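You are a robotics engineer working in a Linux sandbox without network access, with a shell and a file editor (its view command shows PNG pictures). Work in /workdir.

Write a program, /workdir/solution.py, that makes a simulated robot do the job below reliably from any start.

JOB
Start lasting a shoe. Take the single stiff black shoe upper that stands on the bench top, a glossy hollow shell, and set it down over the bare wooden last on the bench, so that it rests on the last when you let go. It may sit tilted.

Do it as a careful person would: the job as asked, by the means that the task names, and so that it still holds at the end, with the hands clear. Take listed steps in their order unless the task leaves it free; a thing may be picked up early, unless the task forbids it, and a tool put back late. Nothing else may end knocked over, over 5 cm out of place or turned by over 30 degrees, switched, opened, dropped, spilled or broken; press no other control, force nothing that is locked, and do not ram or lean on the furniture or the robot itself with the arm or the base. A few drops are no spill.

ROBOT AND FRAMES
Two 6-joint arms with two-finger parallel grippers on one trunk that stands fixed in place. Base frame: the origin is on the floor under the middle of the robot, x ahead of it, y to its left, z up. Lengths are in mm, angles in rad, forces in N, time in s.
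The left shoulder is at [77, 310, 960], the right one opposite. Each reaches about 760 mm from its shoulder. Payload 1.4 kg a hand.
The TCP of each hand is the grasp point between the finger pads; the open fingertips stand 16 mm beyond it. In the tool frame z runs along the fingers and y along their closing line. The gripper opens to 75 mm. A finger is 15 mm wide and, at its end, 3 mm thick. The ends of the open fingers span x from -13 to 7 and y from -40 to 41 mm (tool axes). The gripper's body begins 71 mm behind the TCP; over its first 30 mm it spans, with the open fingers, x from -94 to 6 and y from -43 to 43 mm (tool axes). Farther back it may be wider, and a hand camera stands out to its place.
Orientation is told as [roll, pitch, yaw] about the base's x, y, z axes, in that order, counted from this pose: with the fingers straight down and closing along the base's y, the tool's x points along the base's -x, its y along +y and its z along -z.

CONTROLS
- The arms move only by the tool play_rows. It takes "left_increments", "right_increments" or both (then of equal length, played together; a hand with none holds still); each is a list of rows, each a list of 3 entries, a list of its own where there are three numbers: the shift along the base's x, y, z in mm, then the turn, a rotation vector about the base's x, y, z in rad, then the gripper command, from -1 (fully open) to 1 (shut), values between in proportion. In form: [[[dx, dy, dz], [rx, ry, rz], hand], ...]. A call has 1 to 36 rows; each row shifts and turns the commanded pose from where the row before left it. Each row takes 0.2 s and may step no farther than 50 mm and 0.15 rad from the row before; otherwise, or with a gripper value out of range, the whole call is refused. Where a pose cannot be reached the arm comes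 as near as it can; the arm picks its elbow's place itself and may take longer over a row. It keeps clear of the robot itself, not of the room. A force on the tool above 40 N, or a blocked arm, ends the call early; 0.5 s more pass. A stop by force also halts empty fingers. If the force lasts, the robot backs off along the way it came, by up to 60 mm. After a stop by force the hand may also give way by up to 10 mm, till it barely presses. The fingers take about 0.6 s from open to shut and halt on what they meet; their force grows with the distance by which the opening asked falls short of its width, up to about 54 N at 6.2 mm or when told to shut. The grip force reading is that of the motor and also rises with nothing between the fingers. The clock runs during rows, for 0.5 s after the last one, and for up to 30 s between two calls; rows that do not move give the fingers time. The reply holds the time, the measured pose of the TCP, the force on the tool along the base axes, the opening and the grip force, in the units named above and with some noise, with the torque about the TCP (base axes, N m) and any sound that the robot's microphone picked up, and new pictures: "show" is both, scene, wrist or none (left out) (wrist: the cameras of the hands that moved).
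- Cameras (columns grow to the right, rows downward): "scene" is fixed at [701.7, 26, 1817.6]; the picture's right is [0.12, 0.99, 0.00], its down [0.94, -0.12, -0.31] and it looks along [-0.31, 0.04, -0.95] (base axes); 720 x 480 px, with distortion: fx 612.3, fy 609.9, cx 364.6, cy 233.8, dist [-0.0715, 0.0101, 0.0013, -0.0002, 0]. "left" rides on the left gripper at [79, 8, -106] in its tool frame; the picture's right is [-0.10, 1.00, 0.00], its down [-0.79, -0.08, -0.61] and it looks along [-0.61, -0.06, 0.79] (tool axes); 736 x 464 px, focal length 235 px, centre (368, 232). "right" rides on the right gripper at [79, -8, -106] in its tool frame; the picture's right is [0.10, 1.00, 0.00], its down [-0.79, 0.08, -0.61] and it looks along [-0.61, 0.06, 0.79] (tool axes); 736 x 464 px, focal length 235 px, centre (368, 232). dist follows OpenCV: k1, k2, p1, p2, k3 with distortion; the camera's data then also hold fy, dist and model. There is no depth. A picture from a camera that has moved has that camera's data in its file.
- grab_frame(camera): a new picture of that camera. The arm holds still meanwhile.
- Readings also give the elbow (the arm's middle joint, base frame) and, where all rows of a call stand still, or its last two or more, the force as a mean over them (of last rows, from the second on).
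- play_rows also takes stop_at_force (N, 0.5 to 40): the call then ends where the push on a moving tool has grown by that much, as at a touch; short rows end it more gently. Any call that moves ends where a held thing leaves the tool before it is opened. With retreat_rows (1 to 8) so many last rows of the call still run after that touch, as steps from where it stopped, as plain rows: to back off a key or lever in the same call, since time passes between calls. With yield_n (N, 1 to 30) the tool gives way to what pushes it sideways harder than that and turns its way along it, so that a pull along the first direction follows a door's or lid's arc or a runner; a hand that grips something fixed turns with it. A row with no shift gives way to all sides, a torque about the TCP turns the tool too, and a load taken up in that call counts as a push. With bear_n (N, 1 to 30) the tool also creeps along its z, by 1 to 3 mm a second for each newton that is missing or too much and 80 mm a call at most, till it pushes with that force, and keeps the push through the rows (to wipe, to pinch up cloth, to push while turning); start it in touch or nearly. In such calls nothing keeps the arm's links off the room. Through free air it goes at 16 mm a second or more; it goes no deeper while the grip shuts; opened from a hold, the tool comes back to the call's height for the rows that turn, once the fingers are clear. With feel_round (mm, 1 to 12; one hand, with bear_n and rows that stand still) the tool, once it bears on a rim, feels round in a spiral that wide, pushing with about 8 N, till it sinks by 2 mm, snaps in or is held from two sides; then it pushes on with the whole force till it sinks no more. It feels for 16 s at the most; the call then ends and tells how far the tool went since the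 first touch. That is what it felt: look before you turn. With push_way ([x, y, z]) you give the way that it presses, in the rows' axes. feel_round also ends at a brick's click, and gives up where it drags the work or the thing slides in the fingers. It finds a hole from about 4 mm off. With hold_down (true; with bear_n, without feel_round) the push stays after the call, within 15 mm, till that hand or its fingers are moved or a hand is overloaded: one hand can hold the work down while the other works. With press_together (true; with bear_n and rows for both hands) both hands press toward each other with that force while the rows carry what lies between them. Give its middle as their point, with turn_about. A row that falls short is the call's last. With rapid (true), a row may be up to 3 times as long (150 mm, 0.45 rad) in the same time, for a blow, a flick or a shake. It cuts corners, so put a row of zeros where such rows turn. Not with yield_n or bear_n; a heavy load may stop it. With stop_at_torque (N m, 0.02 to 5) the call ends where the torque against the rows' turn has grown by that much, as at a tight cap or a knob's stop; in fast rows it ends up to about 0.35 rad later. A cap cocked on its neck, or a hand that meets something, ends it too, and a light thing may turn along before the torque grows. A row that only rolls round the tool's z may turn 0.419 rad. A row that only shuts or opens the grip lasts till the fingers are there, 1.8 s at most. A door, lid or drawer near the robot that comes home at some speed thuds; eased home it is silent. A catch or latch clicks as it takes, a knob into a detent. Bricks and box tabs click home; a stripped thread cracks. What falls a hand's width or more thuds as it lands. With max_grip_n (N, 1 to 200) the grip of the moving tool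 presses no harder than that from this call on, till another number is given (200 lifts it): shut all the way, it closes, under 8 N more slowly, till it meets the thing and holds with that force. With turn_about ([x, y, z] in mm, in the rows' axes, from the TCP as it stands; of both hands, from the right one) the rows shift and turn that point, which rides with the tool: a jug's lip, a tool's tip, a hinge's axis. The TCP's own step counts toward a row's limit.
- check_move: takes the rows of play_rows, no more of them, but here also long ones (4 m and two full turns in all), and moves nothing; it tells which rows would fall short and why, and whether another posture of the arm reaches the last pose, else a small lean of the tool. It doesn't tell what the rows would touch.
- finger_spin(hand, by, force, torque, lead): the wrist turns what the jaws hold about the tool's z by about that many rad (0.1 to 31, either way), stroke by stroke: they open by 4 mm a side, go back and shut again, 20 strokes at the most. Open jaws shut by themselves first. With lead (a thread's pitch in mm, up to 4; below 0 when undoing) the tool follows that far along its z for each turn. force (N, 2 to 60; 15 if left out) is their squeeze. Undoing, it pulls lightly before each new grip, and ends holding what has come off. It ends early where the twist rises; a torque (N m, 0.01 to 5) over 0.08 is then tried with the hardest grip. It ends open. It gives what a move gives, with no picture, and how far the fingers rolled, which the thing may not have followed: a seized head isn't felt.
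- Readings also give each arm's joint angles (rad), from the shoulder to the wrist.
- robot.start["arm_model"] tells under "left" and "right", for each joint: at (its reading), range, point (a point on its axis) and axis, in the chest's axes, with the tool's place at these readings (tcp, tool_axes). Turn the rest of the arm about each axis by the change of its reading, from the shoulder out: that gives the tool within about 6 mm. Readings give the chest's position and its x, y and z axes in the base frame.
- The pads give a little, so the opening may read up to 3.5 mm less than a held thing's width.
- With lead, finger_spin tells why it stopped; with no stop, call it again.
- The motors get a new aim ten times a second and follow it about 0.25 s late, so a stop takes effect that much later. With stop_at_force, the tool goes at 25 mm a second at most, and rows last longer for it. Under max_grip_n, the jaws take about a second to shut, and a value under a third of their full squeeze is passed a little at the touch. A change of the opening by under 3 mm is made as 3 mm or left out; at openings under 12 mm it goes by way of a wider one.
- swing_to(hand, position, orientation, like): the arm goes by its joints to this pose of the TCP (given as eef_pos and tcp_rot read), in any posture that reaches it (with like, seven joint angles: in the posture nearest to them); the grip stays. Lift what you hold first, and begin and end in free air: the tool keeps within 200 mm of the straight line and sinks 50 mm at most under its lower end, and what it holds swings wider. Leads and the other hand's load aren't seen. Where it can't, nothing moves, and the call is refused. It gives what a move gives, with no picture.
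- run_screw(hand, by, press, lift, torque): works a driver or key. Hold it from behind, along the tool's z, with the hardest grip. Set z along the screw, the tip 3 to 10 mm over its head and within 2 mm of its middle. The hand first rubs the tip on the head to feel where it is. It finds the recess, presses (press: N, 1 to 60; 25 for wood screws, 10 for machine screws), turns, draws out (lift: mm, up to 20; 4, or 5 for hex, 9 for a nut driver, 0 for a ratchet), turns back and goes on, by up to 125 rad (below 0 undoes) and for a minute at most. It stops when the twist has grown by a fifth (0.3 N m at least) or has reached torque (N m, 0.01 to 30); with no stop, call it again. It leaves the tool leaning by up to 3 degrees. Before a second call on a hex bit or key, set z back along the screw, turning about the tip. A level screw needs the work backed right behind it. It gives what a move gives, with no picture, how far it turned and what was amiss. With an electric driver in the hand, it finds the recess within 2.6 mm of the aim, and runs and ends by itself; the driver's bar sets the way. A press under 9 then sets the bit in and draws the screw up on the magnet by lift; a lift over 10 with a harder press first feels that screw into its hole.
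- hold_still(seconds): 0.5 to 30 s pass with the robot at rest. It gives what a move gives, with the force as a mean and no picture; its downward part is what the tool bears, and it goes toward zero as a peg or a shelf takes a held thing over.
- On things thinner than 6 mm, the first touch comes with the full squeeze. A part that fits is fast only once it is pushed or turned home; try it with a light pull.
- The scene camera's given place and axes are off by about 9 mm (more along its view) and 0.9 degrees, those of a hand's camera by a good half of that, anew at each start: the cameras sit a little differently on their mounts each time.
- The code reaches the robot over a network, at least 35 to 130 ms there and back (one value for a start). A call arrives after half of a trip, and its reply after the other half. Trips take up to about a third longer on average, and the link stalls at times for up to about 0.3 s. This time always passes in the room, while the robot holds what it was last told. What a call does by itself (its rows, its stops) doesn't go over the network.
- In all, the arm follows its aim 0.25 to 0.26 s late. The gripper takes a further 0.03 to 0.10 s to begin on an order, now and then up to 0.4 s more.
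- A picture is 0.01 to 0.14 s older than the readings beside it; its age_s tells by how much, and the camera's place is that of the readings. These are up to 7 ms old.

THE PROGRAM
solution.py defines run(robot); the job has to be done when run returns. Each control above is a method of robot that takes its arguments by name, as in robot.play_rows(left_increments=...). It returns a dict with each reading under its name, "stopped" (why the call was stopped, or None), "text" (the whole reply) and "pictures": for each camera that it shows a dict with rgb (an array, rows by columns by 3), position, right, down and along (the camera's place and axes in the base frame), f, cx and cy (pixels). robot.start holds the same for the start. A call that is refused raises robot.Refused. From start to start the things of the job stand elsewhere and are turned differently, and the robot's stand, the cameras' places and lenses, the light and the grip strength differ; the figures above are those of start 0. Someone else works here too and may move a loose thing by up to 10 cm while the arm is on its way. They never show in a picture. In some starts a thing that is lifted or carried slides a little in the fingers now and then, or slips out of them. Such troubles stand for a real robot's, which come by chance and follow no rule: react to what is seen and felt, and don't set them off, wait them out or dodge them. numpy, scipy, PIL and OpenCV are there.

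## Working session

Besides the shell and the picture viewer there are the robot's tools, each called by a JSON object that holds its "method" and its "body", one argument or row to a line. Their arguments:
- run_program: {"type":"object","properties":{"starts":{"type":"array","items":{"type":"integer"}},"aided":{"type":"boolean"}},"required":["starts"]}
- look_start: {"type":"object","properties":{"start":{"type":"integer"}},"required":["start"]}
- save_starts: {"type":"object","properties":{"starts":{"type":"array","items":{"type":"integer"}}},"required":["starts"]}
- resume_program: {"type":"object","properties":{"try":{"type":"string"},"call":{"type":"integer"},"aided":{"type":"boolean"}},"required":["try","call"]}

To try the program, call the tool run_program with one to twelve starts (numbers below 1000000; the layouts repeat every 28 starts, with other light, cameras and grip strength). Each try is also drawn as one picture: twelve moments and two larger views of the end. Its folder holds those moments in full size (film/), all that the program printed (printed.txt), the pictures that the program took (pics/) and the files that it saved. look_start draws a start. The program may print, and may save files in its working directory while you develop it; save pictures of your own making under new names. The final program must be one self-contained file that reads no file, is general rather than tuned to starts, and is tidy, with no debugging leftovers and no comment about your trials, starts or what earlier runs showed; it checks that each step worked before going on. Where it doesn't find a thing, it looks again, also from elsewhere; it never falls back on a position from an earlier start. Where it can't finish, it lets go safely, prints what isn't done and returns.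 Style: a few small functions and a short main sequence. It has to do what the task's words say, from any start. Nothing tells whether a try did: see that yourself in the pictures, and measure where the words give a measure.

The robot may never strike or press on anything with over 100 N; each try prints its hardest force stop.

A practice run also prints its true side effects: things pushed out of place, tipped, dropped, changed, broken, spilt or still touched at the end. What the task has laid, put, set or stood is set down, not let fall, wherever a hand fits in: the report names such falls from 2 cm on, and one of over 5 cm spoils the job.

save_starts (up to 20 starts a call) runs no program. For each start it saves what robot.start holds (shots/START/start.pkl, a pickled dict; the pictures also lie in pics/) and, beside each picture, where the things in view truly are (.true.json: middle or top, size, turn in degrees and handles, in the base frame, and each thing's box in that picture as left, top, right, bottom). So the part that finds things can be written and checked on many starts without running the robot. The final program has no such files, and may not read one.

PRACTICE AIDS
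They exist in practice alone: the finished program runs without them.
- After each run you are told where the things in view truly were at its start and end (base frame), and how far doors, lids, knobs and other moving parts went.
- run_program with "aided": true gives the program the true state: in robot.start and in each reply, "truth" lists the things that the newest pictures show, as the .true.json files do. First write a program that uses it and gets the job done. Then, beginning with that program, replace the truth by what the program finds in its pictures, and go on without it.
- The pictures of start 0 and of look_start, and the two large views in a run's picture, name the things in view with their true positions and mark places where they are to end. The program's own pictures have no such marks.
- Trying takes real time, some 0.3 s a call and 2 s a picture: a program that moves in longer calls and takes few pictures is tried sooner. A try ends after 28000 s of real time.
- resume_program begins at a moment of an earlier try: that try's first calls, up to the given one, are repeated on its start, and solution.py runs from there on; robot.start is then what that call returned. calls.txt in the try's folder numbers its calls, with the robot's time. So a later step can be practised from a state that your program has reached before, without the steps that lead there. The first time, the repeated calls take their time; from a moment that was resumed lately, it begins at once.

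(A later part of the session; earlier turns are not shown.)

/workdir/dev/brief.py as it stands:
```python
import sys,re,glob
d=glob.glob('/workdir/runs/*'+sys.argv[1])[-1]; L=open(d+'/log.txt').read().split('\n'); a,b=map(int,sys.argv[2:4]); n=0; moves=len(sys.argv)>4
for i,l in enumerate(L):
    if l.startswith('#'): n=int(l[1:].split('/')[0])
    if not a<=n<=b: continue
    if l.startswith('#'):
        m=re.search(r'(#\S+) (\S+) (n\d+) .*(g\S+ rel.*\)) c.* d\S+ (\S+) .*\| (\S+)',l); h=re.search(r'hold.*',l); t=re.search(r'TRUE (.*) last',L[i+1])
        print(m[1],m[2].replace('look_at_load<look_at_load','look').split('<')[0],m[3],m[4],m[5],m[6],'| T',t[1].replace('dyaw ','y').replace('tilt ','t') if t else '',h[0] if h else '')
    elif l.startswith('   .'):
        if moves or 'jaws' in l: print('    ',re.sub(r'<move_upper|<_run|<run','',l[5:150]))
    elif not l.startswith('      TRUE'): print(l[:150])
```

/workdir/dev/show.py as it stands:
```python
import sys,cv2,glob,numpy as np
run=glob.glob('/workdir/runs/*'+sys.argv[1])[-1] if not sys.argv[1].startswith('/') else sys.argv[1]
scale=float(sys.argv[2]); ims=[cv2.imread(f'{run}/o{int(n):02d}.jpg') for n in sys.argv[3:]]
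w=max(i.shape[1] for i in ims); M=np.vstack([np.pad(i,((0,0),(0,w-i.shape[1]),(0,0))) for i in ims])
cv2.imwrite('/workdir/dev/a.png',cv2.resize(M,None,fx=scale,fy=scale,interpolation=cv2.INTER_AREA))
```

{"method": "run_program", "body": {
  "starts": [112001,112030,112059,112088,112117,112146,112175,112204,112233,112262,112291,112320]
}}

```text
start 112001: the program ran to its end; ended at 249 s after 242 calls; force stops 0; side effects: none; picture: runs/037_start112001/film.png
truly, at the start (base frame, mm): stiffened upper middle [547.0, 130.0, 829.0], turned 58.0 degrees; right-foot square-toed flat last middle [563.0, -179.0, 839.0], turned -112.0 degrees
truly, at the end (base frame, mm): stiffened upper middle [552.0, -201.0, 868.0], turned -110.0 degrees; right-foot square-toed flat last middle [563.0, -179.0, 839.0], turned -112.0 degrees
truly, parts that move: pincer handle turns from 0 (shut) to 42 (open) degrees: 10 at the start, 10 to 10 on the way, 10 at the end; bench stove knob turns from 0 (shut) to 150 (open) degrees: 0 at the start, 0 to 0 on the way, 0 at the end
Setback: the upper was not found
The upper rests on the last.

start 112030: the program ran to its end; ended at 170 s after 166 calls; force stops 0; side effects: none; picture: runs/037_start112030/film.png
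truly, at the start (base frame, mm): stiffened upper middle [502.0, 130.0, 829.0], turned -7.0 degrees; right-foot square-toed flat last middle [455.0, -223.0, 839.0], turned 108.0 degrees
truly, at the end (base frame, mm): stiffened upper middle [446.0, -201.0, 869.0], turned 109.0 degrees; right-foot square-toed flat last middle [455.0, -223.0, 839.0], turned 108.0 degrees
truly, parts that move: bench stove knob turns from 0 (shut) to 150 (open) degrees: 0 at the start, 0 to 0 on the way, 0 at the end; pincer handle turns from 0 (shut) to 42 (open) degrees: 10 at the start, 10 to 10 on the way, 10 at the end; heel tack slides from 0 (shut) to 10 (open) mm: 0 at the start, 0 to 0 on the way, 0 at the end
The upper rests on the last.

start 112059: the program ran to its end; ended at 228 s after 218 calls; force stops 0; side effects: none; picture: runs/037_start112059/film.png
truly, at the start (base frame, mm): stiffened upper middle [530.0, 177.0, 829.0], turned 114.0 degrees; right-foot square-toed flat last middle [546.0, -48.0, 839.0], turned -178.0 degrees
truly, at the end (base frame, mm): stiffened upper middle [521.0, -55.0, 869.0], turned -176.0 degrees; right-foot square-toed flat last middle [546.0, -48.0, 839.0], turned -178.0 degrees
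truly, parts that move: bench stove knob turns from 0 (shut) to 150 (open) degrees: 0 at the start, 0 to 0 on the way, 0 at the end; pincer handle turns from 0 (shut) to 42 (open) degrees: 10 at the start, 10 to 10 on the way, 10 at the end
The upper rests on the last.

start 112088: the program ran to its end; ended at 89 s after 96 calls; force stops 0; side effects: none; picture: runs/037_start112088/film.png
truly, at the start (base frame, mm): stiffened upper middle [491.0, 91.0, 829.0], turned 12.0 degrees; right-foot square-toed flat last middle [493.0, -157.0, 839.0], turned 35.0 degrees
truly, at the end (base frame, mm): stiffened upper middle [512.0, -143.0, 869.0], turned 38.0 degrees; right-foot square-toed flat last middle [493.0, -157.0, 839.0], turned 35.0 degrees
truly, parts that move: pincer handle turns from 0 (shut) to 42 (open) degrees: 10 at the start, 10 to 10 on the way, 10 at the end
The upper rests on the last.

start 112117: the program ran to its end; ended at 116 s after 97 calls; force stops 0; side effects: none; picture: runs/037_start112117/film.png
truly, at the start (base frame, mm): stiffened upper middle [458.0, 269.0, 829.0], turned -176.0 degrees; right-foot square-toed flat last middle [461.0, -139.0, 839.0], turned 73.0 degrees; lasting margin middle [671.0, -148.0, 900.0], its own corners [[740.0, -120.0, 887.0], [622.0, -119.0, 914.0], [622.0, -172.0, 914.0], [740.0, -187.0, 887.0]], 44% lying open; lasting margin middle [671.0, -2.0, 901.0], its own corners [[740.0, 37.0, 887.0], [622.0, 22.0, 915.0], [622.0, -31.0, 916.0], [740.0, -30.0, 887.0]], 49% lying open; bench stove knob middle [650.0, 558.0, 858.0], turned to 0.0 degrees (shut 0.0, open 150.0)
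truly, at the end (base frame, mm): stiffened upper middle [468.0, -114.0, 868.0], turned 75.0 degrees; right-foot square-toed flat last middle [461.0, -139.0, 839.0], turned 73.0 degrees
truly, parts that move: bench stove knob turns from 0 (shut) to 150 (open) degrees: 0 at the start, 0 to 0 on the way, 0 at the end; pincer handle turns from 0 (shut) to 42 (open) degrees: 10 at the start, 10 to 10 on the way, 10 at the end
The upper rests on the last.

start 112146: the program ran to its end; ended at 205 s after 186 calls; force stops 0; side effects: none; picture: runs/037_start112146/film.png
truly, at the start (base frame, mm): stiffened upper middle [522.0, 44.0, 829.0], turned 106.0 degrees; right-foot square-toed flat last middle [482.0, -233.0, 839.0], turned -79.0 degrees; lasting margin middle [721.0, -198.0, 900.0], its own corners [[790.0, -170.0, 887.0], [672.0, -169.0, 914.0], [672.0, -222.0, 914.0], [790.0, -238.0, 887.0]], 44% lying open
truly, at the end (base frame, mm): stiffened upper middle [487.0, -259.0, 868.0], turned -78.0 degrees; right-foot square-toed flat last middle [482.0, -233.0, 839.0], turned -79.0 degrees
truly, parts that move: pincer handle turns from 0 (shut) to 42 (open) degrees: 10 at the start, 10 to 10 on the way, 10 at the end; bench stove knob turns from 0 (shut) to 150 (open) degrees: 0 at the start, 0 to 0 on the way, 0 at the end
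Setback: the upper was not found
The upper rests on the last.

start 112175: the program ran to its end; ended at 276 s after 168 calls; force stops 0; side effects: none; picture: runs/037_start112175/film.png
truly, at the start (base frame, mm): stiffened upper middle [557.0, 26.0, 829.0], turned 97.0 degrees; right-foot square-toed flat last middle [528.0, -277.0, 839.0], turned 138.0 degrees
truly, at the end (base frame, mm): stiffened upper middle [504.0, -265.0, 868.0], turned 141.0 degrees; right-foot square-toed flat last middle [528.0, -277.0, 839.0], turned 138.0 degrees
truly, parts that move: pincer handle turns from 0 (shut) to 42 (open) degrees: 10 at the start, 10 to 10 on the way, 10 at the end
The upper rests on the last.

start 112204: the program ran to its end; ended at 155 s after 150 calls; force stops 0; side effects: none; picture: runs/037_start112204/film.png
truly, at the start (base frame, mm): stiffened upper middle [514.0, 211.0, 829.0], turned 126.0 degrees; right-foot square-toed flat last middle [508.0, -149.0, 839.0], turned -131.0 degrees
truly, at the end (base frame, mm): stiffened upper middle [494.0, -169.0, 869.0], turned -128.0 degrees; right-foot square-toed flat last middle [508.0, -149.0, 839.0], turned -131.0 degrees
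truly, parts that move: bench stove knob turns from 0 (shut) to 150 (open) degrees: 0 at the start, 0 to 0 on the way, 0 at the end; pincer handle turns from 0 (shut) to 42 (open) degrees: 10 at the start, 10 to 10 on the way, 10 at the end
The upper rests on the last.

start 112233: the program ran to its end; ended at 186 s after 188 calls; force stops 0; side effects: none; picture: runs/037_start112233/film.png
truly, at the start (base frame, mm): stiffened upper middle [552.0, 44.0, 829.0], turned -107.0 degrees; right-foot square-toed flat last middle [546.0, -302.0, 839.0], turned 42.0 degrees
truly, at the end (base frame, mm): stiffened upper middle [560.0, -282.0, 869.0], turned 44.0 degrees; right-foot square-toed flat last middle [546.0, -302.0, 839.0], turned 42.0 degrees
truly, parts that move: bench stove knob turns from 0 (shut) to 150 (open) degrees: 0 at the start, 0 to 0 on the way, 0 at the end; pincer handle turns from 0 (shut) to 42 (open) degrees: 10 at the start, 10 to 10 on the way, 10 at the end
The upper rests on the last.

start 112262: the program ran to its end; ended at 96 s after 100 calls; force stops 0; side effects: none; picture: runs/037_start112262/film.png
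truly, at the start (base frame, mm): stiffened upper middle [499.0, 238.0, 829.0], turned -120.0 degrees; right-foot square-toed flat last middle [471.0, -174.0, 839.0], turned 129.0 degrees
truly, at the end (base frame, mm): stiffened upper middle [449.0, -159.0, 869.0], turned 132.0 degrees; right-foot square-toed flat last middle [471.0, -174.0, 839.0], turned 129.0 degrees
truly, parts that move: bench stove knob turns from 0 (shut) to 150 (open) degrees: 0 at the start, 0 to 0 on the way, 0 at the end; pincer handle turns from 0 (shut) to 42 (open) degrees: 10 at the start, 10 to 10 on the way, 10 at the end
The upper rests on the last.

start 112291: the program ran to its end; ended at 168 s after 158 calls; force stops 0; side effects: none; picture: runs/037_start112291/film.png
truly, at the start (base frame, mm): stiffened upper middle [500.0, 160.0, 829.0], turned 12.0 degrees; right-foot square-toed flat last middle [526.0, -158.0, 839.0], turned -142.0 degrees
truly, at the end (base frame, mm): stiffened upper middle [507.0, -171.0, 869.0], turned -139.0 degrees; right-foot square-toed flat last middle [526.0, -158.0, 839.0], turned -142.0 degrees
truly, parts that move: bench stove knob turns from 0 (shut) to 150 (open) degrees: 0 at the start, 0 to 0 on the way, 0 at the end; pincer handle turns from 0 (shut) to 42 (open) degrees: 10 at the start, 10 to 10 on the way, 10 at the end
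The upper rests on the last.

start 112320: the program ran to its end; ended at 377 s after 387 calls; force stops 0; side effects: none; picture: runs/037_start112320/film.png
truly, at the start (base frame, mm): stiffened upper middle [553.0, 145.0, 829.0], turned 77.0 degrees; right-foot square-toed flat last middle [518.0, -128.0, 839.0], turned 103.0 degrees; lasting margin middle [721.0, -198.0, 900.0], its own corners [[790.0, -170.0, 887.0], [672.0, -169.0, 914.0], [672.0, -222.0, 914.0], [790.0, -238.0, 887.0]], 44% lying open; lasting margin middle [721.0, -52.0, 901.0], its own corners [[790.0, -13.0, 887.0], [672.0, -28.0, 915.0], [672.0, -81.0, 916.0], [790.0, -81.0, 887.0]], 49% lying open
truly, at the end (base frame, mm): stiffened upper middle [505.0, -105.0, 869.0], turned 104.0 degrees; right-foot square-toed flat last middle [518.0, -128.0, 839.0], turned 102.0 degrees
truly, parts that move: bench stove knob turns from 0 (shut) to 150 (open) degrees: 0 at the start, 0 to 0 on the way, 0 at the end; pincer handle turns from 0 (shut) to 42 (open) degrees: 10 at the start, 10 to 10 on the way, 10 at the end; heel tack slides from 0 (shut) to 10 (open) mm: 0 at the start, 0 to 0 on the way, 0 at the end
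Setback: the upper is not between the fingers
The upper rests on the last.
```

```bash
cd /workdir/dev && for s in 112001 112146 112320; do echo == $s; python3 brief.py 037_start$s 0 99 | grep -B7 -A5 Setback | cut -c1-170; done; python3 heel2.py 037 | tail -25; grep -c PLAN ../runs/037*/log.txt
```

```text
== 112001
#1/9 survey n1 g0.00 rel(-283 -120 0|-0 -0 167) 0.96 0.99 | T  
PLAN left 60 (535 200 800|0 0 120) near/far 435 745
     10 17.0 jaws<pick l 3 [238.2, 251.5, 1107.4] F [-0.2, -0.9, -1.6] w 23.9 0.0 
#2/15 pick n1 g0.00 rel(-282 -119 0|0 -0 167) 0.97 0.90 | T  
#3/19 pick n8 g0.00 rel(-221 -78 0|-0 -0 169) 0.95 0.90 | T  
>> Setback: the upper was not found
     20 27.7 jaws<let_go<clear_hands l 3 [519.3, 68.9, 880.6] F [-3.8, 2.2, 0.7] w 23.9 0.0 
#4/23 caught n8 g0.00 rel(-221 -77 1|0 -0 169) 0.95 0.90 | T  
     24 31.2 jaws<shut<let_go l 3 [520.5, 68.6, 879.0] F [-4.0, 1.7, 0.8] w 0.2 0.0 
#5/30 survey n1 g0.00 rel(-222 -77 0|-0 -0 169) 0.91 0.94 | T  
PLAN left 18 (535 280 800|0 0 120) near/far 435 740
== 112146
#1/9 survey n20 g0.00 rel(-262 101 0|0 -0 -176) 0.75 0.84 | T  
PLAN left 54 (520 40 800|0 0 15) near/far 390 690
     10 21.5 jaws<pick l 3 [237.2, 251.2, 1106.2] F [0.1, -0.5, -0.6] w 25.4 0.1 
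#2/15 pick n7 g0.00 rel(-288 111 1|0 0 -178) 0.19 0.97 | T  
>> Setback: the upper was not found
     16 33.4 jaws<let_go<clear_hands l 3 [526.1, -14.2, 931.7] F [1.0, -0.7, 1.8] w 25.4 0.1 
#3/19 caught n7 g0.00 rel(-332 136 1|0 -0 179) 0.20 0.97 | T  
     20 36.8 jaws<shut<let_go l 3 [527.3, -12.7, 931.6] F [-1.2, 0.3, 1.1] w 0.0 14.2 
#4/26 survey n21 g0.00 rel(-335 137 1|0 -0 178) 0.77 0.83 | T  
PLAN left 18 (520 40 800|0 0 15) near/far 390 690
== 112320
#1/9 survey n1 g0.00 rel(255 -99 0|-0 0 -27) 0.86 0.98 | T  
PLAN left 63 (510 120 800|0 0 -165) near/far 380 685
     10 16.6 jaws<pick l 3 [237.2, 250.3, 1107.7] F [0.3, 0.6, 0.7] w 26.9 0.1 
#2/15 pick n1 g0.00 rel(254 -98 1|-0 -0 -27) 0.84 0.93 | T  
#3/19 pick n1 g0.00 rel(254 -99 1|0 -0 -28) 0.98 0.97 | T  
#4/27 pick n1 g0.00 rel(254 -99 1|-0 -0 -27) 0.97 1.00 | T  
     28 35.0 jaws<shut<lift l 3 [595.0, 94.6, 861.2] F [-1.3, 0.6, 0.7] w 1.6 16.3 
>> Setback: the upper is not between the fingers
     30 38.0 jaws<let_go<clear_hands l 3 [591.5, 95.5, 885.5] F [0.9, -0.1, -2.4] w 24.8 0.1 
#5/33 caught n1 g0.00 rel(246 -109 1|0 -0 -24) 0.96 0.97 | T  
     34 41.0 jaws<shut<let_go l 3 [592.5, 95.0, 889.2] F [-0.3, -0.8, -2.2] w 0.0 7.6 
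#6/40 survey n1 g0.00 rel(246 -109 1|0 -0 -25) 0.83 1.00 | T  
PLAN left 64 (480 160 800|0 0 135) near/far 380 680
112088 p0  (13  4.0 45|  6 16  2.5)[-103 -4.6 82] (14  3.4 46|  7 16  2.9)[-102 -5.9 84] >4 (14  3.4 46|  9 17  3.5)[-101 -7.2 84]
112291 p4  (14  3.5 47|  7 15  2.3)[-102 -4.6 82] (14  3.5 45| 10 17  3.3)[-101 -6.7 84] >4 (14  4.0 46| 11 17  2.9)[-101 -5.6 86]
112146 p6  (13  5.1 49|  7 15  2.9)[-103 -4.3 85] (14  6.4 47| 11 17  1.6)[-102 -0.5 85] >4 (14  6.1 47| 12 17  1.7)[-102 -1.0 85]
112001 p12 (15  4.5 46|  6 15  1.5)[-101 -1.9 81] (16  4.1 44| 12 16  1.7)[-100 -3.0 81] >4 (17  3.5 44| 13 16  0.7)[-100 -1.7 81]
112059 p12 (13  3.5 47|  6 16  1.0)[-104 -2.0 84] (17 10.6 41|-25 14 -0.6)[-100 10.9 75] >1 
112059 p12 (14  3.9 47|  7 15  1.9)[-103 -3.3 83] (15  6.2 45|  7 15  1.4)[-102 -0.2 80] >4 (16  5.4 46|  3 14 -0.2)[-101  2.5 79]
112204 p12 (15  5.1 46|  7 15  2.6)[-102 -3.7 81] (15  4.9 44|  8 16  2.8)[-101 -4.2 81] >4 (15  4.3 44|  8 16  2.6)[-101 -4.5 80]
112262 p13 (15  8.8 46|  7 15  2.0)[-102  1.3 80] (15  8.1 44|  3 16  1.6)[-101  1.6 82] >4 (16  8.3 44|  3 16  1.9)[-100  1.3 82]
112320 p14 (14  7.2 48|  7 15  1.1)[-103  1.5 84] (10 -14.6 37| 42  9  6.9)[-109 -33.8 58] >1 
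112117 p15 (14  8.1 46|  6 15  1.3)[-102  2.1 82] (16  6.0 43| 10 16 -0.0)[-100  2.4 81] >4 (15  6.6 44| 10 17  0.4)[-100  2.1 84]
112175 p15 (14  6.8 48|  6 15  1.0)[-103  1.3 83] (15  8.0 45|  7 15  1.7)[-101  1.1 81] >4 (15  7.8 44|  7 15  2.3)[-101 -0.3 80]
112030 p19 (14  6.5 47|  7 15  0.5)[-103  2.1 83] (14  5.5 46| 11 16  0.0)[-103  1.7 82] >4 (13  5.2 45| 11 16  0.0)[-103  1.4 82]
112233 p19 (13  7.1 46|  7 16  1.2)[-104  1.1 83] (13  7.0 45| -1 16  1.7)[-103  0.5 83] >2 (13  7.7 44|-10 16  2.3)[-102  0.9 83]
112233 p19 (14  6.2 46|  7 15  0.9)[-103  0.9 82] (13  6.3 44|  6 16  1.1)[-103  0.5 82] >4 (13  6.0 43|  7 17  1.4)[-103 -0.2 82]
112320 p19 (16  9.4 45|  7 15  0.8)[-101  4.3 81] (17  6.1 41| -2 16  0.9)[ -99  1.3 79] >2 (17  6.5 41| -9 16  1.0)[ -99  2.2 79]
112320 p19 (13  9.0 45|  6 15  0.5)[-104  4.6 80] (14  7.6 42| -0 16  1.0)[-103  2.6 79] >2 (14  7.7 42| -9 15  1.0)[-102  3.3 79]
112320 p19 (14  8.4 46|  6 16  0.7)[-102  3.5 82] (15  6.9 44|  3 16  0.9)[-101  1.9 80] >4 (15  7.0 44|  3 16  0.7)[-102  2.3 80]
112320 p62 (16  8.0 45|  7 15  1.7)[-101  1.1 80] (20 -0.0 42| 27 16  3.4)[ -96 -11.4 77] >1 
../runs/037_start112001/log.txt:4
../runs/037_start112030/log.txt:2
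../runs/037_start112059/log.txt:3
../runs/037_start112088/log.txt:1
../runs/037_start112117/log.txt:1
../runs/037_start112146/log.txt:3
../runs/037_start112175/log.txt:2
../runs/037_start112204/log.txt:2
../runs/037_start112233/log.txt:2
../runs/037_start112262/log.txt:1
../runs/037_start112291/log.txt:2
../runs/037_start112320/log.txt:5
```

```bash
cd /workdir/dev && python3 brief.py 037_start112001 1 3 m | cut -c1-170; python3 show.py 037_start112001 0.6 2 3; grep -n '^#[23]/' ../runs/037_start112001/log.txt | cut -c1-260; grep -n '^#[14]/' ../runs/037_start112146/log.txt | cut -c1-260
```

```text
#1/9 survey n1 g0.00 rel(-283 -120 0|-0 -0 167) 0.96 0.99 | T  
PLAN left 60 (535 200 800|0 0 120) near/far 435 745
     10 17.0 jaws<pick l 3 [238.2, 251.5, 1107.4] F [-0.2, -0.9, -1.6] w 23.9 0.0 
     11 21.7 swing<pick l 21 [519.0, 115.5, 975.1] F [-9.8, 1.2, -1.0] w 23.9 0.0 
     12 23.1 move<pick l 4 [522.4, 108.5, 919.9] F [0.4, 1.1, 3.0] w 23.9 0.0 
#2/15 pick n1 g0.00 rel(-282 -119 0|0 -0 167) 0.97 0.90 | T  
     16 24.9 move<pick l 4 [519.4, 69.1, 880.5] F [-5.9, 1.6, 1.3] w 23.9 0.1 
#3/19 pick n8 g0.00 rel(-221 -78 0|-0 -0 169) 0.95 0.90 | T  
>> Setback: the upper was not found
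     20 27.7 jaws<let_go<clear_hands l 3 [519.3, 68.9, 880.6] F [-3.8, 2.2, 0.7] w 23.9 0.0 
10:#2/15 pick n1 0s U(551 129 800|0 -0 57) g0.00 rel(-282 -119 0|0 -0 167) c[-282, -119, 29] d3/1 0.97 s486/486 l759/759 r462/480 | 0.90 s550/587 l311/355 r605/613
12:#3/19 pick n8 1s U(569 60 800|0 -0 59) g0.00 rel(-221 -78 0|-0 -0 169) c[-220, -78, 29] d75/3 0.95 s657/657 l612/612 r410/436 | 0.90 s565/589 l389/446 r612/612 ! the upper was not found
5:#1/9 survey n20 7s U(526 36 800|0 -0 106) g0.00 rel(-262 101 0|0 -0 -176) c[-262, 101, 29] d14/8 0.75 s965/965 l745/837 r578/808 | 0.84 s544/552 l285/359 r755/781
18:#4/26 survey n21 4s U(548 116 800|0 0 100) g0.00 rel(-335 137 1|0 -0 178) c[-335, 137, 30] d93/2 0.77 s956/956 l809/858 r576/773 | 0.83 s538/552 l285/365 r771/787
```

View /workdir/dev/a.png

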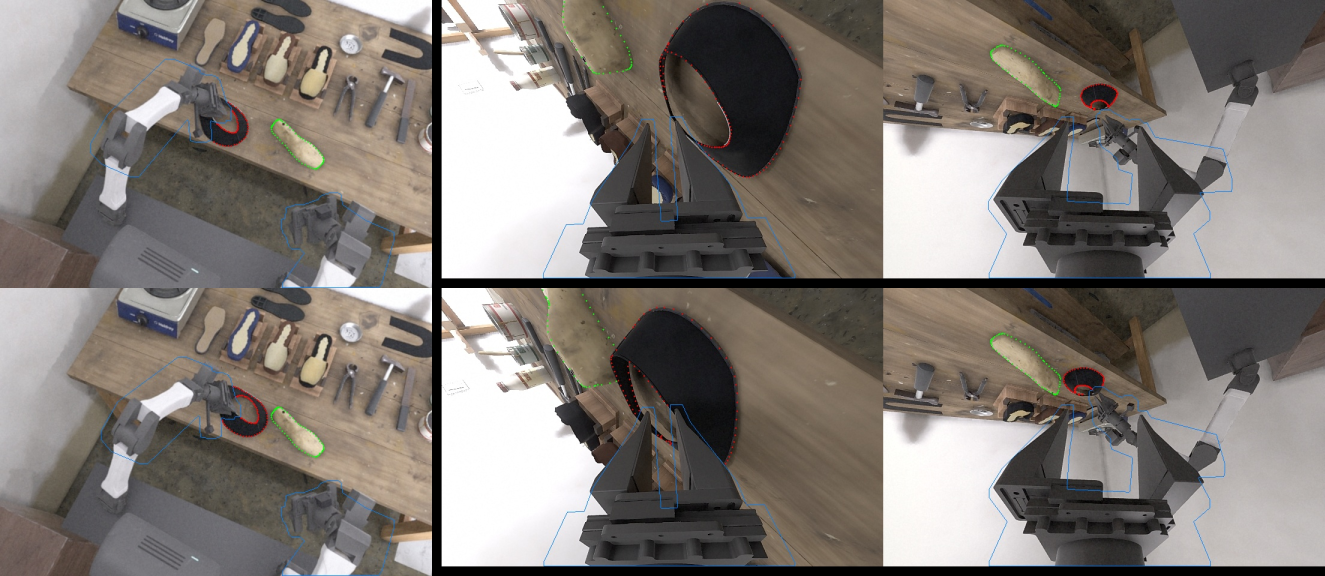

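{"method": "run_program", "body": {
  "starts": [112349,112378,112407,112436,112465,112494,112523,112532,112569,112602,112628,112657]
}}

```text
start 112349: the program ran to its end; ended at 210 s after 213 calls; force stops 0; side effects: none; picture: runs/038_start112349/film.png
truly, at the start (base frame, mm): stiffened upper middle [499.0, 121.0, 829.0], turned -131.0 degrees; right-foot square-toed flat last middle [501.0, -200.0, 839.0], turned -4.0 degrees; lasting margin middle [721.0, -148.0, 900.0], its own corners [[790.0, -120.0, 887.0], [672.0, -119.0, 914.0], [672.0, -172.0, 914.0], [790.0, -188.0, 887.0]], 44% lying open
truly, at the end (base frame, mm): stiffened upper middle [518.0, -202.0, 870.0], turned -1.0 degrees; right-foot square-toed flat last middle [501.0, -201.0, 839.0], turned -4.0 degrees
truly, parts that move: bench stove knob turns from 0 (shut) to 150 (open) degrees: 0 at the start, 0 to 0 on the way, 0 at the end; pincer handle turns from 0 (shut) to 42 (open) degrees: 10 at the start, 10 to 10 on the way, 10 at the end
The upper rests on the last.

start 112378: the program ran to its end; ended at 170 s after 175 calls; force stops 0; side effects: none; picture: runs/038_start112378/film.png
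truly, at the start (base frame, mm): stiffened upper middle [548.0, 146.0, 829.0], turned -5.0 degrees; right-foot square-toed flat last middle [578.0, -142.0, 839.0], turned 129.0 degrees
truly, at the end (base frame, mm): stiffened upper middle [560.0, -125.0, 869.0], turned 129.0 degrees; right-foot square-toed flat last middle [578.0, -142.0, 839.0], turned 129.0 degrees
truly, parts that move: bench stove knob turns from 0 (shut) to 150 (open) degrees: 0 at the start, 0 to 0 on the way, 0 at the end; pincer handle turns from 0 (shut) to 42 (open) degrees: 10 at the start, 10 to 10 on the way, 10 at the end
The upper rests on the last.

start 112407: the program ran to its end; ended at 184 s after 181 calls; force stops 0; side effects: none; picture: runs/038_start112407/film.png
truly, at the start (base frame, mm): stiffened upper middle [452.0, 156.0, 829.0], turned 121.0 degrees; right-foot square-toed flat last middle [443.0, -204.0, 839.0], turned -97.0 degrees; lasting margin middle [671.0, -148.0, 900.0], its own corners [[740.0, -120.0, 887.0], [622.0, -119.0, 914.0], [622.0, -172.0, 914.0], [740.0, -188.0, 887.0]], 44% lying open; bench stove knob middle [650.0, 558.0, 858.0], turned to 0.0 degrees (shut 0.0, open 150.0); lasting margin middle [671.0, -2.0, 901.0], its own corners [[740.0, 37.0, 887.0], [622.0, 22.0, 915.0], [622.0, -31.0, 916.0], [740.0, -31.0, 887.0]], 49% lying open
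truly, at the end (base frame, mm): stiffened upper middle [441.0, -225.0, 870.0], turned -95.0 degrees; right-foot square-toed flat last middle [443.0, -204.0, 839.0], turned -97.0 degrees
truly, parts that move: bench stove knob turns from 0 (shut) to 150 (open) degrees: 0 at the start, 0 to 0 on the way, 0 at the end; pincer handle turns from 0 (shut) to 42 (open) degrees: 10 at the start, 10 to 10 on the way, 10 at the end
Setback: the upper is not between the fingers
The upper rests on the last.

start 112436: the program ran to its end; ended at 157 s after 151 calls; force stops 0; side effects: none; picture: runs/038_start112436/film.png
truly, at the start (base frame, mm): stiffened upper middle [560.0, 295.0, 829.0], turned 96.0 degrees; right-foot square-toed flat last middle [482.0, -158.0, 839.0], turned -150.0 degrees
truly, at the end (base frame, mm): stiffened upper middle [461.0, -173.0, 868.0], turned -148.0 degrees; right-foot square-toed flat last middle [482.0, -158.0, 839.0], turned -150.0 degrees
truly, parts that move: bench stove knob turns from 0 (shut) to 150 (open) degrees: 0 at the start, 0 to 0 on the way, 0 at the end; pincer handle turns from 0 (shut) to 42 (open) degrees: 10 at the start, 10 to 10 on the way, 10 at the end
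The upper rests on the last.

start 112465: the program ran to its end; ended at 89 s after 92 calls; force stops 0; side effects: none; picture: runs/038_start112465/film.png
truly, at the start (base frame, mm): stiffened upper middle [465.0, 171.0, 829.0], turned -16.0 degrees; right-foot square-toed flat last middle [447.0, -105.0, 839.0], turned -22.0 degrees; lasting margin middle [671.0, -148.0, 900.0], its own corners [[740.0, -120.0, 887.0], [622.0, -119.0, 914.0], [622.0, -172.0, 914.0], [740.0, -188.0, 887.0]], 44% lying open; lasting margin middle [671.0, -2.0, 901.0], its own corners [[740.0, 37.0, 887.0], [622.0, 22.0, 915.0], [622.0, -31.0, 916.0], [740.0, -31.0, 887.0]], 49% lying open
truly, at the end (base frame, mm): stiffened upper middle [467.0, -118.0, 869.0], turned -19.0 degrees; right-foot square-toed flat last middle [447.0, -105.0, 839.0], turned -22.0 degrees
truly, parts that move: bench stove knob turns from 0 (shut) to 150 (open) degrees: 0 at the start, 0 to 0 on the way, 0 at the end; pincer handle turns from 0 (shut) to 42 (open) degrees: 10 at the start, 10 to 10 on the way, 10 at the end
The upper rests on the last.

start 112494: the program ran to its end; ended at 145 s after 155 calls; force stops 0; side effects: none; picture: runs/038_start112494/film.png
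truly, at the start (base frame, mm): stiffened upper middle [456.0, 55.0, 829.0], turned 124.0 degrees; right-foot square-toed flat last middle [469.0, -208.0, 839.0], turned 24.0 degrees; lasting margin middle [671.0, -148.0, 900.0], its own corners [[740.0, -120.0, 887.0], [622.0, -119.0, 914.0], [622.0, -172.0, 914.0], [740.0, -188.0, 887.0]], 44% lying open; bench stove knob middle [650.0, 558.0, 858.0], turned to 0.0 degrees (shut 0.0, open 150.0); lasting margin middle [671.0, -2.0, 901.0], its own corners [[740.0, 37.0, 887.0], [622.0, 22.0, 915.0], [622.0, -31.0, 916.0], [740.0, -31.0, 887.0]], 49% lying open
truly, at the end (base frame, mm): stiffened upper middle [490.0, -196.0, 869.0], turned 29.0 degrees; right-foot square-toed flat last middle [469.0, -208.0, 839.0], turned 24.0 degrees
truly, parts that move: bench stove knob turns from 0 (shut) to 150 (open) degrees: 0 at the start, 0 to 0 on the way, 0 at the end; pincer handle turns from 0 (shut) to 42 (open) degrees: 10 at the start, 10 to 10 on the way, 10 at the end
The upper rests on the last.

start 112523: the program ran to its end; ended at 170 s after 175 calls; force stops 0; side effects: none; picture: runs/038_start112523/film.png
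truly, at the start (base frame, mm): stiffened upper middle [514.0, 255.0, 829.0], turned -170.0 degrees; right-foot square-toed flat last middle [470.0, -165.0, 839.0], turned -101.0 degrees
truly, at the end (base frame, mm): stiffened upper middle [469.0, -185.0, 870.0], turned -98.0 degrees; right-foot square-toed flat last middle [470.0, -165.0, 839.0], turned -101.0 degrees
truly, parts that move: bench stove knob turns from 0 (shut) to 150 (open) degrees: 0 at the start, 0 to 0 on the way, 0 at the end; heel tack slides from 0 (shut) to 10 (open) mm: 0 at the start, 0 to 0 on the way, 0 at the end; pincer handle turns from 0 (shut) to 42 (open) degrees: 10 at the start, 10 to 10 on the way, 10 at the end
The upper rests on the last.

start 112532: the program ran to its end; ended at 308 s after 305 calls; force stops 0; side effects: none; picture: runs/038_start112532/film.png
truly, at the start (base frame, mm): stiffened upper middle [503.0, 181.0, 829.0], turned 149.0 degrees; right-foot square-toed flat last middle [458.0, -217.0, 839.0], turned 107.0 degrees
truly, at the end (base frame, mm): stiffened upper middle [444.0, -197.0, 869.0], turned 107.0 degrees; right-foot square-toed flat last middle [458.0, -218.0, 839.0], turned 106.0 degrees
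truly, parts that move: bench stove knob turns from 0 (shut) to 150 (open) degrees: 0 at the start, 0 to 0 on the way, 0 at the end; pincer handle turns from 0 (shut) to 42 (open) degrees: 10 at the start, 10 to 10 on the way, 10 at the end
Setback: the upper does not stay on the last
The upper rests on the last.

start 112569: the program ran to its end; ended at 173 s after 165 calls; force stops 0; side effects: none; picture: runs/038_start112569/film.png
truly, at the start (base frame, mm): stiffened upper middle [552.0, 44.0, 829.0], turned -107.0 degrees; right-foot square-toed flat last middle [546.0, -302.0, 839.0], turned 42.0 degrees
truly, at the end (base frame, mm): stiffened upper middle [560.0, -283.0, 869.0], turned 45.0 degrees; right-foot square-toed flat last middle [546.0, -302.0, 839.0], turned 42.0 degrees
truly, parts that move: bench stove knob turns from 0 (shut) to 150 (open) degrees: 0 at the start, 0 to 0 on the way, 0 at the end; pincer handle turns from 0 (shut) to 42 (open) degrees: 10 at the start, 10 to 10 on the way, 10 at the end
The upper rests on the last.

start 112602: the program ran to its end; ended at 174 s after 170 calls; force stops 0; side effects: none; picture: runs/038_start112602/film.png
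truly, at the start (base frame, mm): stiffened upper middle [548.0, 146.0, 829.0], turned -5.0 degrees; right-foot square-toed flat last middle [578.0, -142.0, 839.0], turned 129.0 degrees
truly, at the end (base frame, mm): stiffened upper middle [559.0, -123.0, 868.0], turned 132.0 degrees; right-foot square-toed flat last middle [578.0, -142.0, 839.0], turned 129.0 degrees
truly, parts that move: bench stove knob turns from 0 (shut) to 150 (open) degrees: 0 at the start, 0 to 0 on the way, 0 at the end; pincer handle turns from 0 (shut) to 42 (open) degrees: 10 at the start, 10 to 10 on the way, 10 at the end
The upper rests on the last.

start 112628: the program ran to its end; ended at 303 s after 291 calls; force stops 0; side effects: none; picture: runs/038_start112628/film.png
truly, at the start (base frame, mm): stiffened upper middle [553.0, 145.0, 829.0], turned 77.0 degrees; right-foot square-toed flat last middle [518.0, -128.0, 839.0], turned 103.0 degrees; lasting margin middle [721.0, -198.0, 900.0], its own corners [[790.0, -170.0, 887.0], [672.0, -169.0, 914.0], [672.0, -222.0, 914.0], [790.0, -238.0, 887.0]], 44% lying open; lasting margin middle [721.0, -52.0, 901.0], its own corners [[790.0, -13.0, 887.0], [672.0, -28.0, 915.0], [672.0, -81.0, 916.0], [790.0, -81.0, 887.0]], 49% lying open
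truly, at the end (base frame, mm): stiffened upper middle [510.0, -103.0, 868.0], turned 104.0 degrees; right-foot square-toed flat last middle [518.0, -128.0, 839.0], turned 103.0 degrees
truly, parts that move: bench stove knob turns from 0 (shut) to 150 (open) degrees: 0 at the start, 0 to 0 on the way, 0 at the end; pincer handle turns from 0 (shut) to 42 (open) degrees: 10 at the start, 10 to 10 on the way, 10 at the end
Setback: the upper was not found
The upper rests on the last.

start 112657: the program ran to its end; ended at 158 s after 152 calls; force stops 0; side effects: none; picture: runs/038_start112657/film.png
truly, at the start (base frame, mm): stiffened upper middle [499.0, 121.0, 829.0], turned -131.0 degrees; right-foot square-toed flat last middle [501.0, -200.0, 839.0], turned -4.0 degrees
truly, at the end (base frame, mm): stiffened upper middle [523.0, -201.0, 870.0], turned -1.0 degrees; right-foot square-toed flat last middle [501.0, -200.0, 839.0], turned -4.0 degrees
truly, parts that move: bench stove knob turns from 0 (shut) to 150 (open) degrees: 0 at the start, 0 to 0 on the way, 0 at the end; pincer handle turns from 0 (shut) to 42 (open) degrees: 10 at the start, 10 to 10 on the way, 10 at the end
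The upper rests on the last.
```

```bash
cd /workdir/dev && for s in 112407 112532 112628; do echo == $s; python3 brief.py 038_start$s 0 99 | grep -v '^    .*stays' | grep -B8 -A4 Setback | cut -c1-150; done; cp main.py ../solution.py; cp main.py v8.py; grep -n -i -E 'open\(|pickle|import os|truth|trial|start [0-9]|debug' ../solution.py
```

```text
== 112407
     62 69.9 jaws<shut<let_go l 3 [458.7, 94.2, 883.2] F [2.6, -2.2, -1.6] w 0.0 39.1 
#12/68 survey n1 g0.00 rel(-280 -36 3|-0 0 -40) 0.96 0.96 | T  
PLAN right 11 None near/far 340 640
     69 84.2 jaws<pick r 3 [237.0, -250.4, 1106.7] F [-1.0, 1.0, -2.0] w 24.0 0.0 
#13/74 pick n1 g0.00 rel(-280 -35 3|-0 1 -39) 1.00 0.96 | T  
#14/78 pick n1 g0.00 rel(-279 -35 3|-0 1 -40) 0.98 0.98 | T  
#15/86 pick n1 g0.00 rel(-279 -35 3|-0 1 -40) 0.98 0.97 | T  
     87 101.5 jaws<shut<lift r 3 [482.1, 91.7, 860.0] F [-1.6, -1.6, 0.7] w 1.9 10.5 
>> Setback: the upper is not between the fingers
     89 104.6 jaws<let_go<clear_hands r 3 [481.5, 89.5, 885.5] F [1.3, 1.9, -1.8] w 25.1 0.1 
#16/92 caught n1 g0.00 rel(-274 -24 3|-0 1 -42) 1.00 1.00 | T  
     93 107.2 jaws<shut<let_go r 3 [481.7, 90.4, 887.2] F [-0.2, -1.1, -2.2] w 0.0 34.1 
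#17/99 survey n1 g0.00 rel(-274 -25 3|-0 0 -42) 0.96 0.98 | T  
== 112532
#30/166 set_down n1 g0.10 rel(14 8 82|7 16 1) 0.94 0.87 | T  hold(4 2 10|-2 -4 -5)
#31/171 set_down n1 g0.10 rel(15 7 56|7 15 1) 0.96 0.90 | T  hold(4 2 10|-2 -4 -5)
#32/178 set_down n2 g0.10 rel(13 8 46|6 16 1) 0.95 0.75 | T  hold(4 2 10|-2 -4 -5)
#33/182 stays n1 g0.00 rel(15 8 44|2 16 1) 0.96 0.89 | T  
#34/186 stays n1 g0.00 rel(15 9 43|-4 16 1) 0.96 0.89 | T  
#35/190 stays n1 g0.00 rel(17 9 42|-9 15 0) 0.97 0.92 | T  
     191 198.4 jaws<shut<lift r 3 [505.7, -235.1, 899.9] F [0.3, -0.3, 1.0] w 2.4 15.7 
#36/195 lift n1 g0.18 rel(18 19 82|8 20 1) 0.93 0.92 | T  hold(7 2 24|-2 -7 -2)
>> Setback: the upper does not stay on the last
#37/199 put_back n1 g0.19 rel(225 -133 31|0 1 16) 0.96 0.94 | T  hold(10 1 22|-2 -6 0)
     203 214.3 jaws<let_go<clear_hands r 3 [598.5, 10.7, 840.3] F [-1.0, 0.5, 1.8] w 25.4 0.0 
#38/206 caught n1 g0.00 rel(225 -134 2|-0 -0 17) 0.99 0.93 | T  
#39/214 caught n1 g0.00 rel(227 -132 2|-0 -0 16) 1.00 0.91 | T  
== 112628
     164 169.9 jaws<shut<lift l 3 [603.9, -118.3, 856.2] F [-2.1, 2.4, 0.6] w 2.2 22.9 
#30/168 lift n1 g0.38 rel(16 -20 52|35 8 9) 0.94 0.99 | T  hold(-2 -1 2|2 -0 -4)
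#31/172 carry n1 g0.39 rel(15 9 95|-0 -1 1) 0.87 0.86 | T  hold(-2 -1 3|2 -1 -4)
#32/179 set_down n1 g0.37 rel(11 11 85|8 16 -0) 0.85 1.00 | T  hold(-1 -1 1|0 0 -3)
#33/185 set_down n1 g0.40 rel(15 6 55|6 15 2) 0.93 0.89 | T  hold(-2 -0 0|1 -1 -4)
#34/192 set_down n2 g0.39 rel(16 10 46|8 15 1) 0.97 0.76 | T  hold(-3 -1 1|1 -1 -3)
#35/199 set_down n1 g0.39 rel(14 9 45|6 15 1) 0.86 0.85 | T  hold(-3 -1 1|1 -1 -4)
#36/203 stays n8 g0.00 rel(10 1 38|1 21 -2) 0.49 0.74 | T  
>> Setback: the upper was not found
     204 208.9 jaws<let_go<clear_hands l 3 [558.3, -127.3, 908.7] F [0.3, -0.7, 2.4] w 25.1 0.0 
#37/207 caught n3 g0.00 rel(17 1 44|27 16 1) 0.93 0.49 | T  
     208 224.3 jaws<shut<let_go l 3 [557.7, -127.7, 908.1] F [-0.8, 0.7, 0.7] w 0.0 29.1 
#38/214 survey n1 g0.00 rel(17 -2 42|29 16 0) 0.92 0.97 | T  
```

{"method": "run_program", "body": {
  "starts": [20,21,22,23,24,25,26,27]
}}

```text
start 20: the program ran to its end; ended at 170 s after 185 calls; force stops 0; side effects: none; picture: runs/039_start20/film.png
truly, at the start (base frame, mm): stiffened upper middle [521.0, 30.0, 829.0], turned -178.0 degrees; right-foot square-toed flat last middle [442.0, -287.0, 839.0], turned 80.0 degrees; bench stove knob middle [700.0, 458.0, 858.0], turned to 0.0 degrees (shut 0.0, open 150.0); lasting margin middle [721.0, -248.0, 900.0], its own corners [[790.0, -220.0, 887.0], [672.0, -219.0, 914.0], [672.0, -272.0, 914.0], [790.0, -288.0, 887.0]], 44% lying open
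truly, at the end (base frame, mm): stiffened upper middle [438.0, -260.0, 869.0], turned 80.0 degrees; right-foot square-toed flat last middle [442.0, -287.0, 839.0], turned 80.0 degrees
truly, parts that move: bench stove knob turns from 0 (shut) to 150 (open) degrees: 0 at the start, 0 to 0 on the way, 0 at the end; pincer handle turns from 0 (shut) to 42 (open) degrees: 10 at the start, 10 to 10 on the way, 10 at the end
The upper rests on the last.

start 21: the program ran to its end; ended at 173 s after 181 calls; force stops 0; side effects: none; picture: runs/039_start21/film.png
truly, at the start (base frame, mm): stiffened upper middle [466.0, 173.0, 829.0], turned -73.0 degrees; right-foot square-toed flat last middle [446.0, -149.0, 839.0], turned 140.0 degrees; bench stove knob middle [650.0, 508.0, 858.0], turned to 0.0 degrees (shut 0.0, open 150.0); lasting margin middle [671.0, -52.0, 901.0], its own corners [[740.0, -13.0, 887.0], [622.0, -28.0, 915.0], [622.0, -81.0, 916.0], [740.0, -80.0, 887.0]], 49% lying open; lasting margin middle [671.0, -198.0, 900.0], its own corners [[740.0, -170.0, 887.0], [622.0, -169.0, 914.0], [622.0, -222.0, 914.0], [740.0, -237.0, 887.0]], 44% lying open
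truly, at the end (base frame, mm): stiffened upper middle [448.0, -170.0, 840.0], turned 147.0 degrees; right-foot square-toed flat last middle [446.0, -149.0, 839.0], turned 140.0 degrees
truly, parts that move: bench stove knob turns from 0 (shut) to 150 (open) degrees: 0 at the start, 0 to 0 on the way, 0 at the end; pincer handle turns from 0 (shut) to 42 (open) degrees: 10 at the start, 10 to 10 on the way, 10 at the end; heel tack slides from 0 (shut) to 10 (open) mm: 0 at the start, 0 to 0 on the way, 0 at the end
Setback: the upper was not found
Setback: no pinch is within reach
Setback: no pinch is within reach
Setback: no pinch is within reach
Setback: no pinch is within reach
Setback: no pinch is within reach
Setback: no pinch is within reach
Setback: no pinch is within reach
Setback: no pinch is within reach
Not done: the upper lies askew over the last.

start 22: the program ran to its end; ended at 165 s after 154 calls; force stops 0; side effects: none; picture: runs/039_start22/film.png
truly, at the start (base frame, mm): stiffened upper middle [523.0, 44.0, 829.0], turned 58.0 degrees; right-foot square-toed flat last middle [541.0, -248.0, 839.0], turned 135.0 degrees; lasting margin middle [721.0, -198.0, 900.0], its own corners [[790.0, -170.0, 887.0], [672.0, -169.0, 914.0], [672.0, -222.0, 914.0], [790.0, -238.0, 887.0]], 44% lying open
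truly, at the end (base frame, mm): stiffened upper middle [520.0, -234.0, 869.0], turned 137.0 degrees; right-foot square-toed flat last middle [541.0, -248.0, 839.0], turned 135.0 degrees
truly, parts that move: pincer handle turns from 0 (shut) to 42 (open) degrees: 10 at the start, 10 to 10 on the way, 10 at the end
The upper rests on the last.

start 23: the program ran to its end; ended at 203 s after 164 calls; force stops 0; side effects: none; picture: runs/039_start23/film.png
truly, at the start (base frame, mm): stiffened upper middle [554.0, 216.0, 829.0], turned 93.0 degrees; right-foot square-toed flat last middle [528.0, -113.0, 839.0], turned 159.0 degrees
truly, at the end (base frame, mm): stiffened upper middle [503.0, -105.0, 868.0], turned 163.0 degrees; right-foot square-toed flat last middle [528.0, -113.0, 839.0], turned 159.0 degrees
truly, parts that move: bench stove knob turns from 0 (shut) to 150 (open) degrees: 0 at the start, 0 to 0 on the way, 0 at the end; pincer handle turns from 0 (shut) to 42 (open) degrees: 10 at the start, 10 to 10 on the way, 10 at the end
The upper rests on the last.

start 24: the program ran to its end; ended at 147 s after 149 calls; force stops 0; side effects: none; picture: runs/039_start24/film.png
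truly, at the start (base frame, mm): stiffened upper middle [444.0, 115.0, 829.0], turned -93.0 degrees; right-foot square-toed flat last middle [451.0, -294.0, 839.0], turned 0.0 degrees; lasting margin middle [671.0, -102.0, 901.0], its own corners [[740.0, -63.0, 887.0], [622.0, -78.0, 915.0], [622.0, -131.0, 916.0], [740.0, -131.0, 887.0]], 49% lying open; lasting margin middle [671.0, -248.0, 900.0], its own corners [[740.0, -220.0, 887.0], [622.0, -219.0, 914.0], [622.0, -272.0, 914.0], [740.0, -288.0, 887.0]], 44% lying open; bench stove knob middle [650.0, 458.0, 858.0], turned to 0.0 degrees (shut 0.0, open 150.0)
truly, at the end (base frame, mm): stiffened upper middle [476.0, -297.0, 869.0], turned 3.0 degrees; right-foot square-toed flat last middle [451.0, -294.0, 839.0], turned 0.0 degrees
truly, parts that move: bench stove knob turns from 0 (shut) to 150 (open) degrees: 0 at the start, 0 to 0 on the way, 0 at the end; pincer handle turns from 0 (shut) to 42 (open) degrees: 10 at the start, 10 to 10 on the way, 10 at the end
The upper rests on the last.

start 25: the program ran to its end; ended at 153 s after 152 calls; force stops 0; side effects: none; picture: runs/039_start25/film.png
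truly, at the start (base frame, mm): stiffened upper middle [471.0, 72.0, 829.0], turned 86.0 degrees; right-foot square-toed flat last middle [506.0, -235.0, 839.0], turned -13.0 degrees
truly, at the end (base frame, mm): stiffened upper middle [527.0, -239.0, 870.0], turned -9.0 degrees; right-foot square-toed flat last middle [506.0, -235.0, 839.0], turned -13.0 degrees
truly, parts that move: pincer handle turns from 0 (shut) to 42 (open) degrees: 10 at the start, 10 to 10 on the way, 10 at the end
The upper rests on the last.

start 26: the program ran to its end; ended at 93 s after 99 calls; force stops 0; side effects: none; picture: runs/039_start26/film.png
truly, at the start (base frame, mm): stiffened upper middle [424.0, 144.0, 829.0], turned 90.0 degrees; right-foot square-toed flat last middle [410.0, -185.0, 839.0], turned 103.0 degrees; lasting margin middle [671.0, -198.0, 900.0], its own corners [[740.0, -170.0, 887.0], [622.0, -169.0, 914.0], [622.0, -222.0, 914.0], [740.0, -238.0, 887.0]], 44% lying open; lasting margin middle [671.0, -52.0, 901.0], its own corners [[740.0, -13.0, 887.0], [622.0, -28.0, 915.0], [622.0, -81.0, 916.0], [740.0, -81.0, 887.0]], 49% lying open; bench stove knob middle [650.0, 508.0, 858.0], turned to 0.0 degrees (shut 0.0, open 150.0)
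truly, at the end (base frame, mm): stiffened upper middle [399.0, -162.0, 869.0], turned 104.0 degrees; right-foot square-toed flat last middle [410.0, -185.0, 839.0], turned 103.0 degrees
truly, parts that move: bench stove knob turns from 0 (shut) to 150 (open) degrees: 0 at the start, 0 to 0 on the way, 0 at the end; pincer handle turns from 0 (shut) to 42 (open) degrees: 10 at the start, 10 to 10 on the way, 10 at the end
The upper rests on the last.

start 27: the program ran to its end; ended at 158 s after 169 calls; force stops 0; side effects: none; picture: runs/039_start27/film.png
truly, at the start (base frame, mm): stiffened upper middle [565.0, 144.0, 829.0], turned -92.0 degrees; right-foot square-toed flat last middle [493.0, -175.0, 839.0], turned -155.0 degrees; lasting margin middle [721.0, -198.0, 900.0], its own corners [[790.0, -170.0, 887.0], [672.0, -169.0, 914.0], [672.0, -222.0, 914.0], [790.0, -238.0, 887.0]], 44% lying open
truly, at the end (base frame, mm): stiffened upper middle [473.0, -185.0, 870.0], turned -153.0 degrees; right-foot square-toed flat last middle [493.0, -175.0, 839.0], turned -155.0 degrees
truly, parts that move: bench stove knob turns from 0 (shut) to 150 (open) degrees: 0 at the start, 0 to 0 on the way, 0 at the end; pincer handle turns from 0 (shut) to 42 (open) degrees: 10 at the start, 10 to 10 on the way, 10 at the end
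The upper rests on the last.
```

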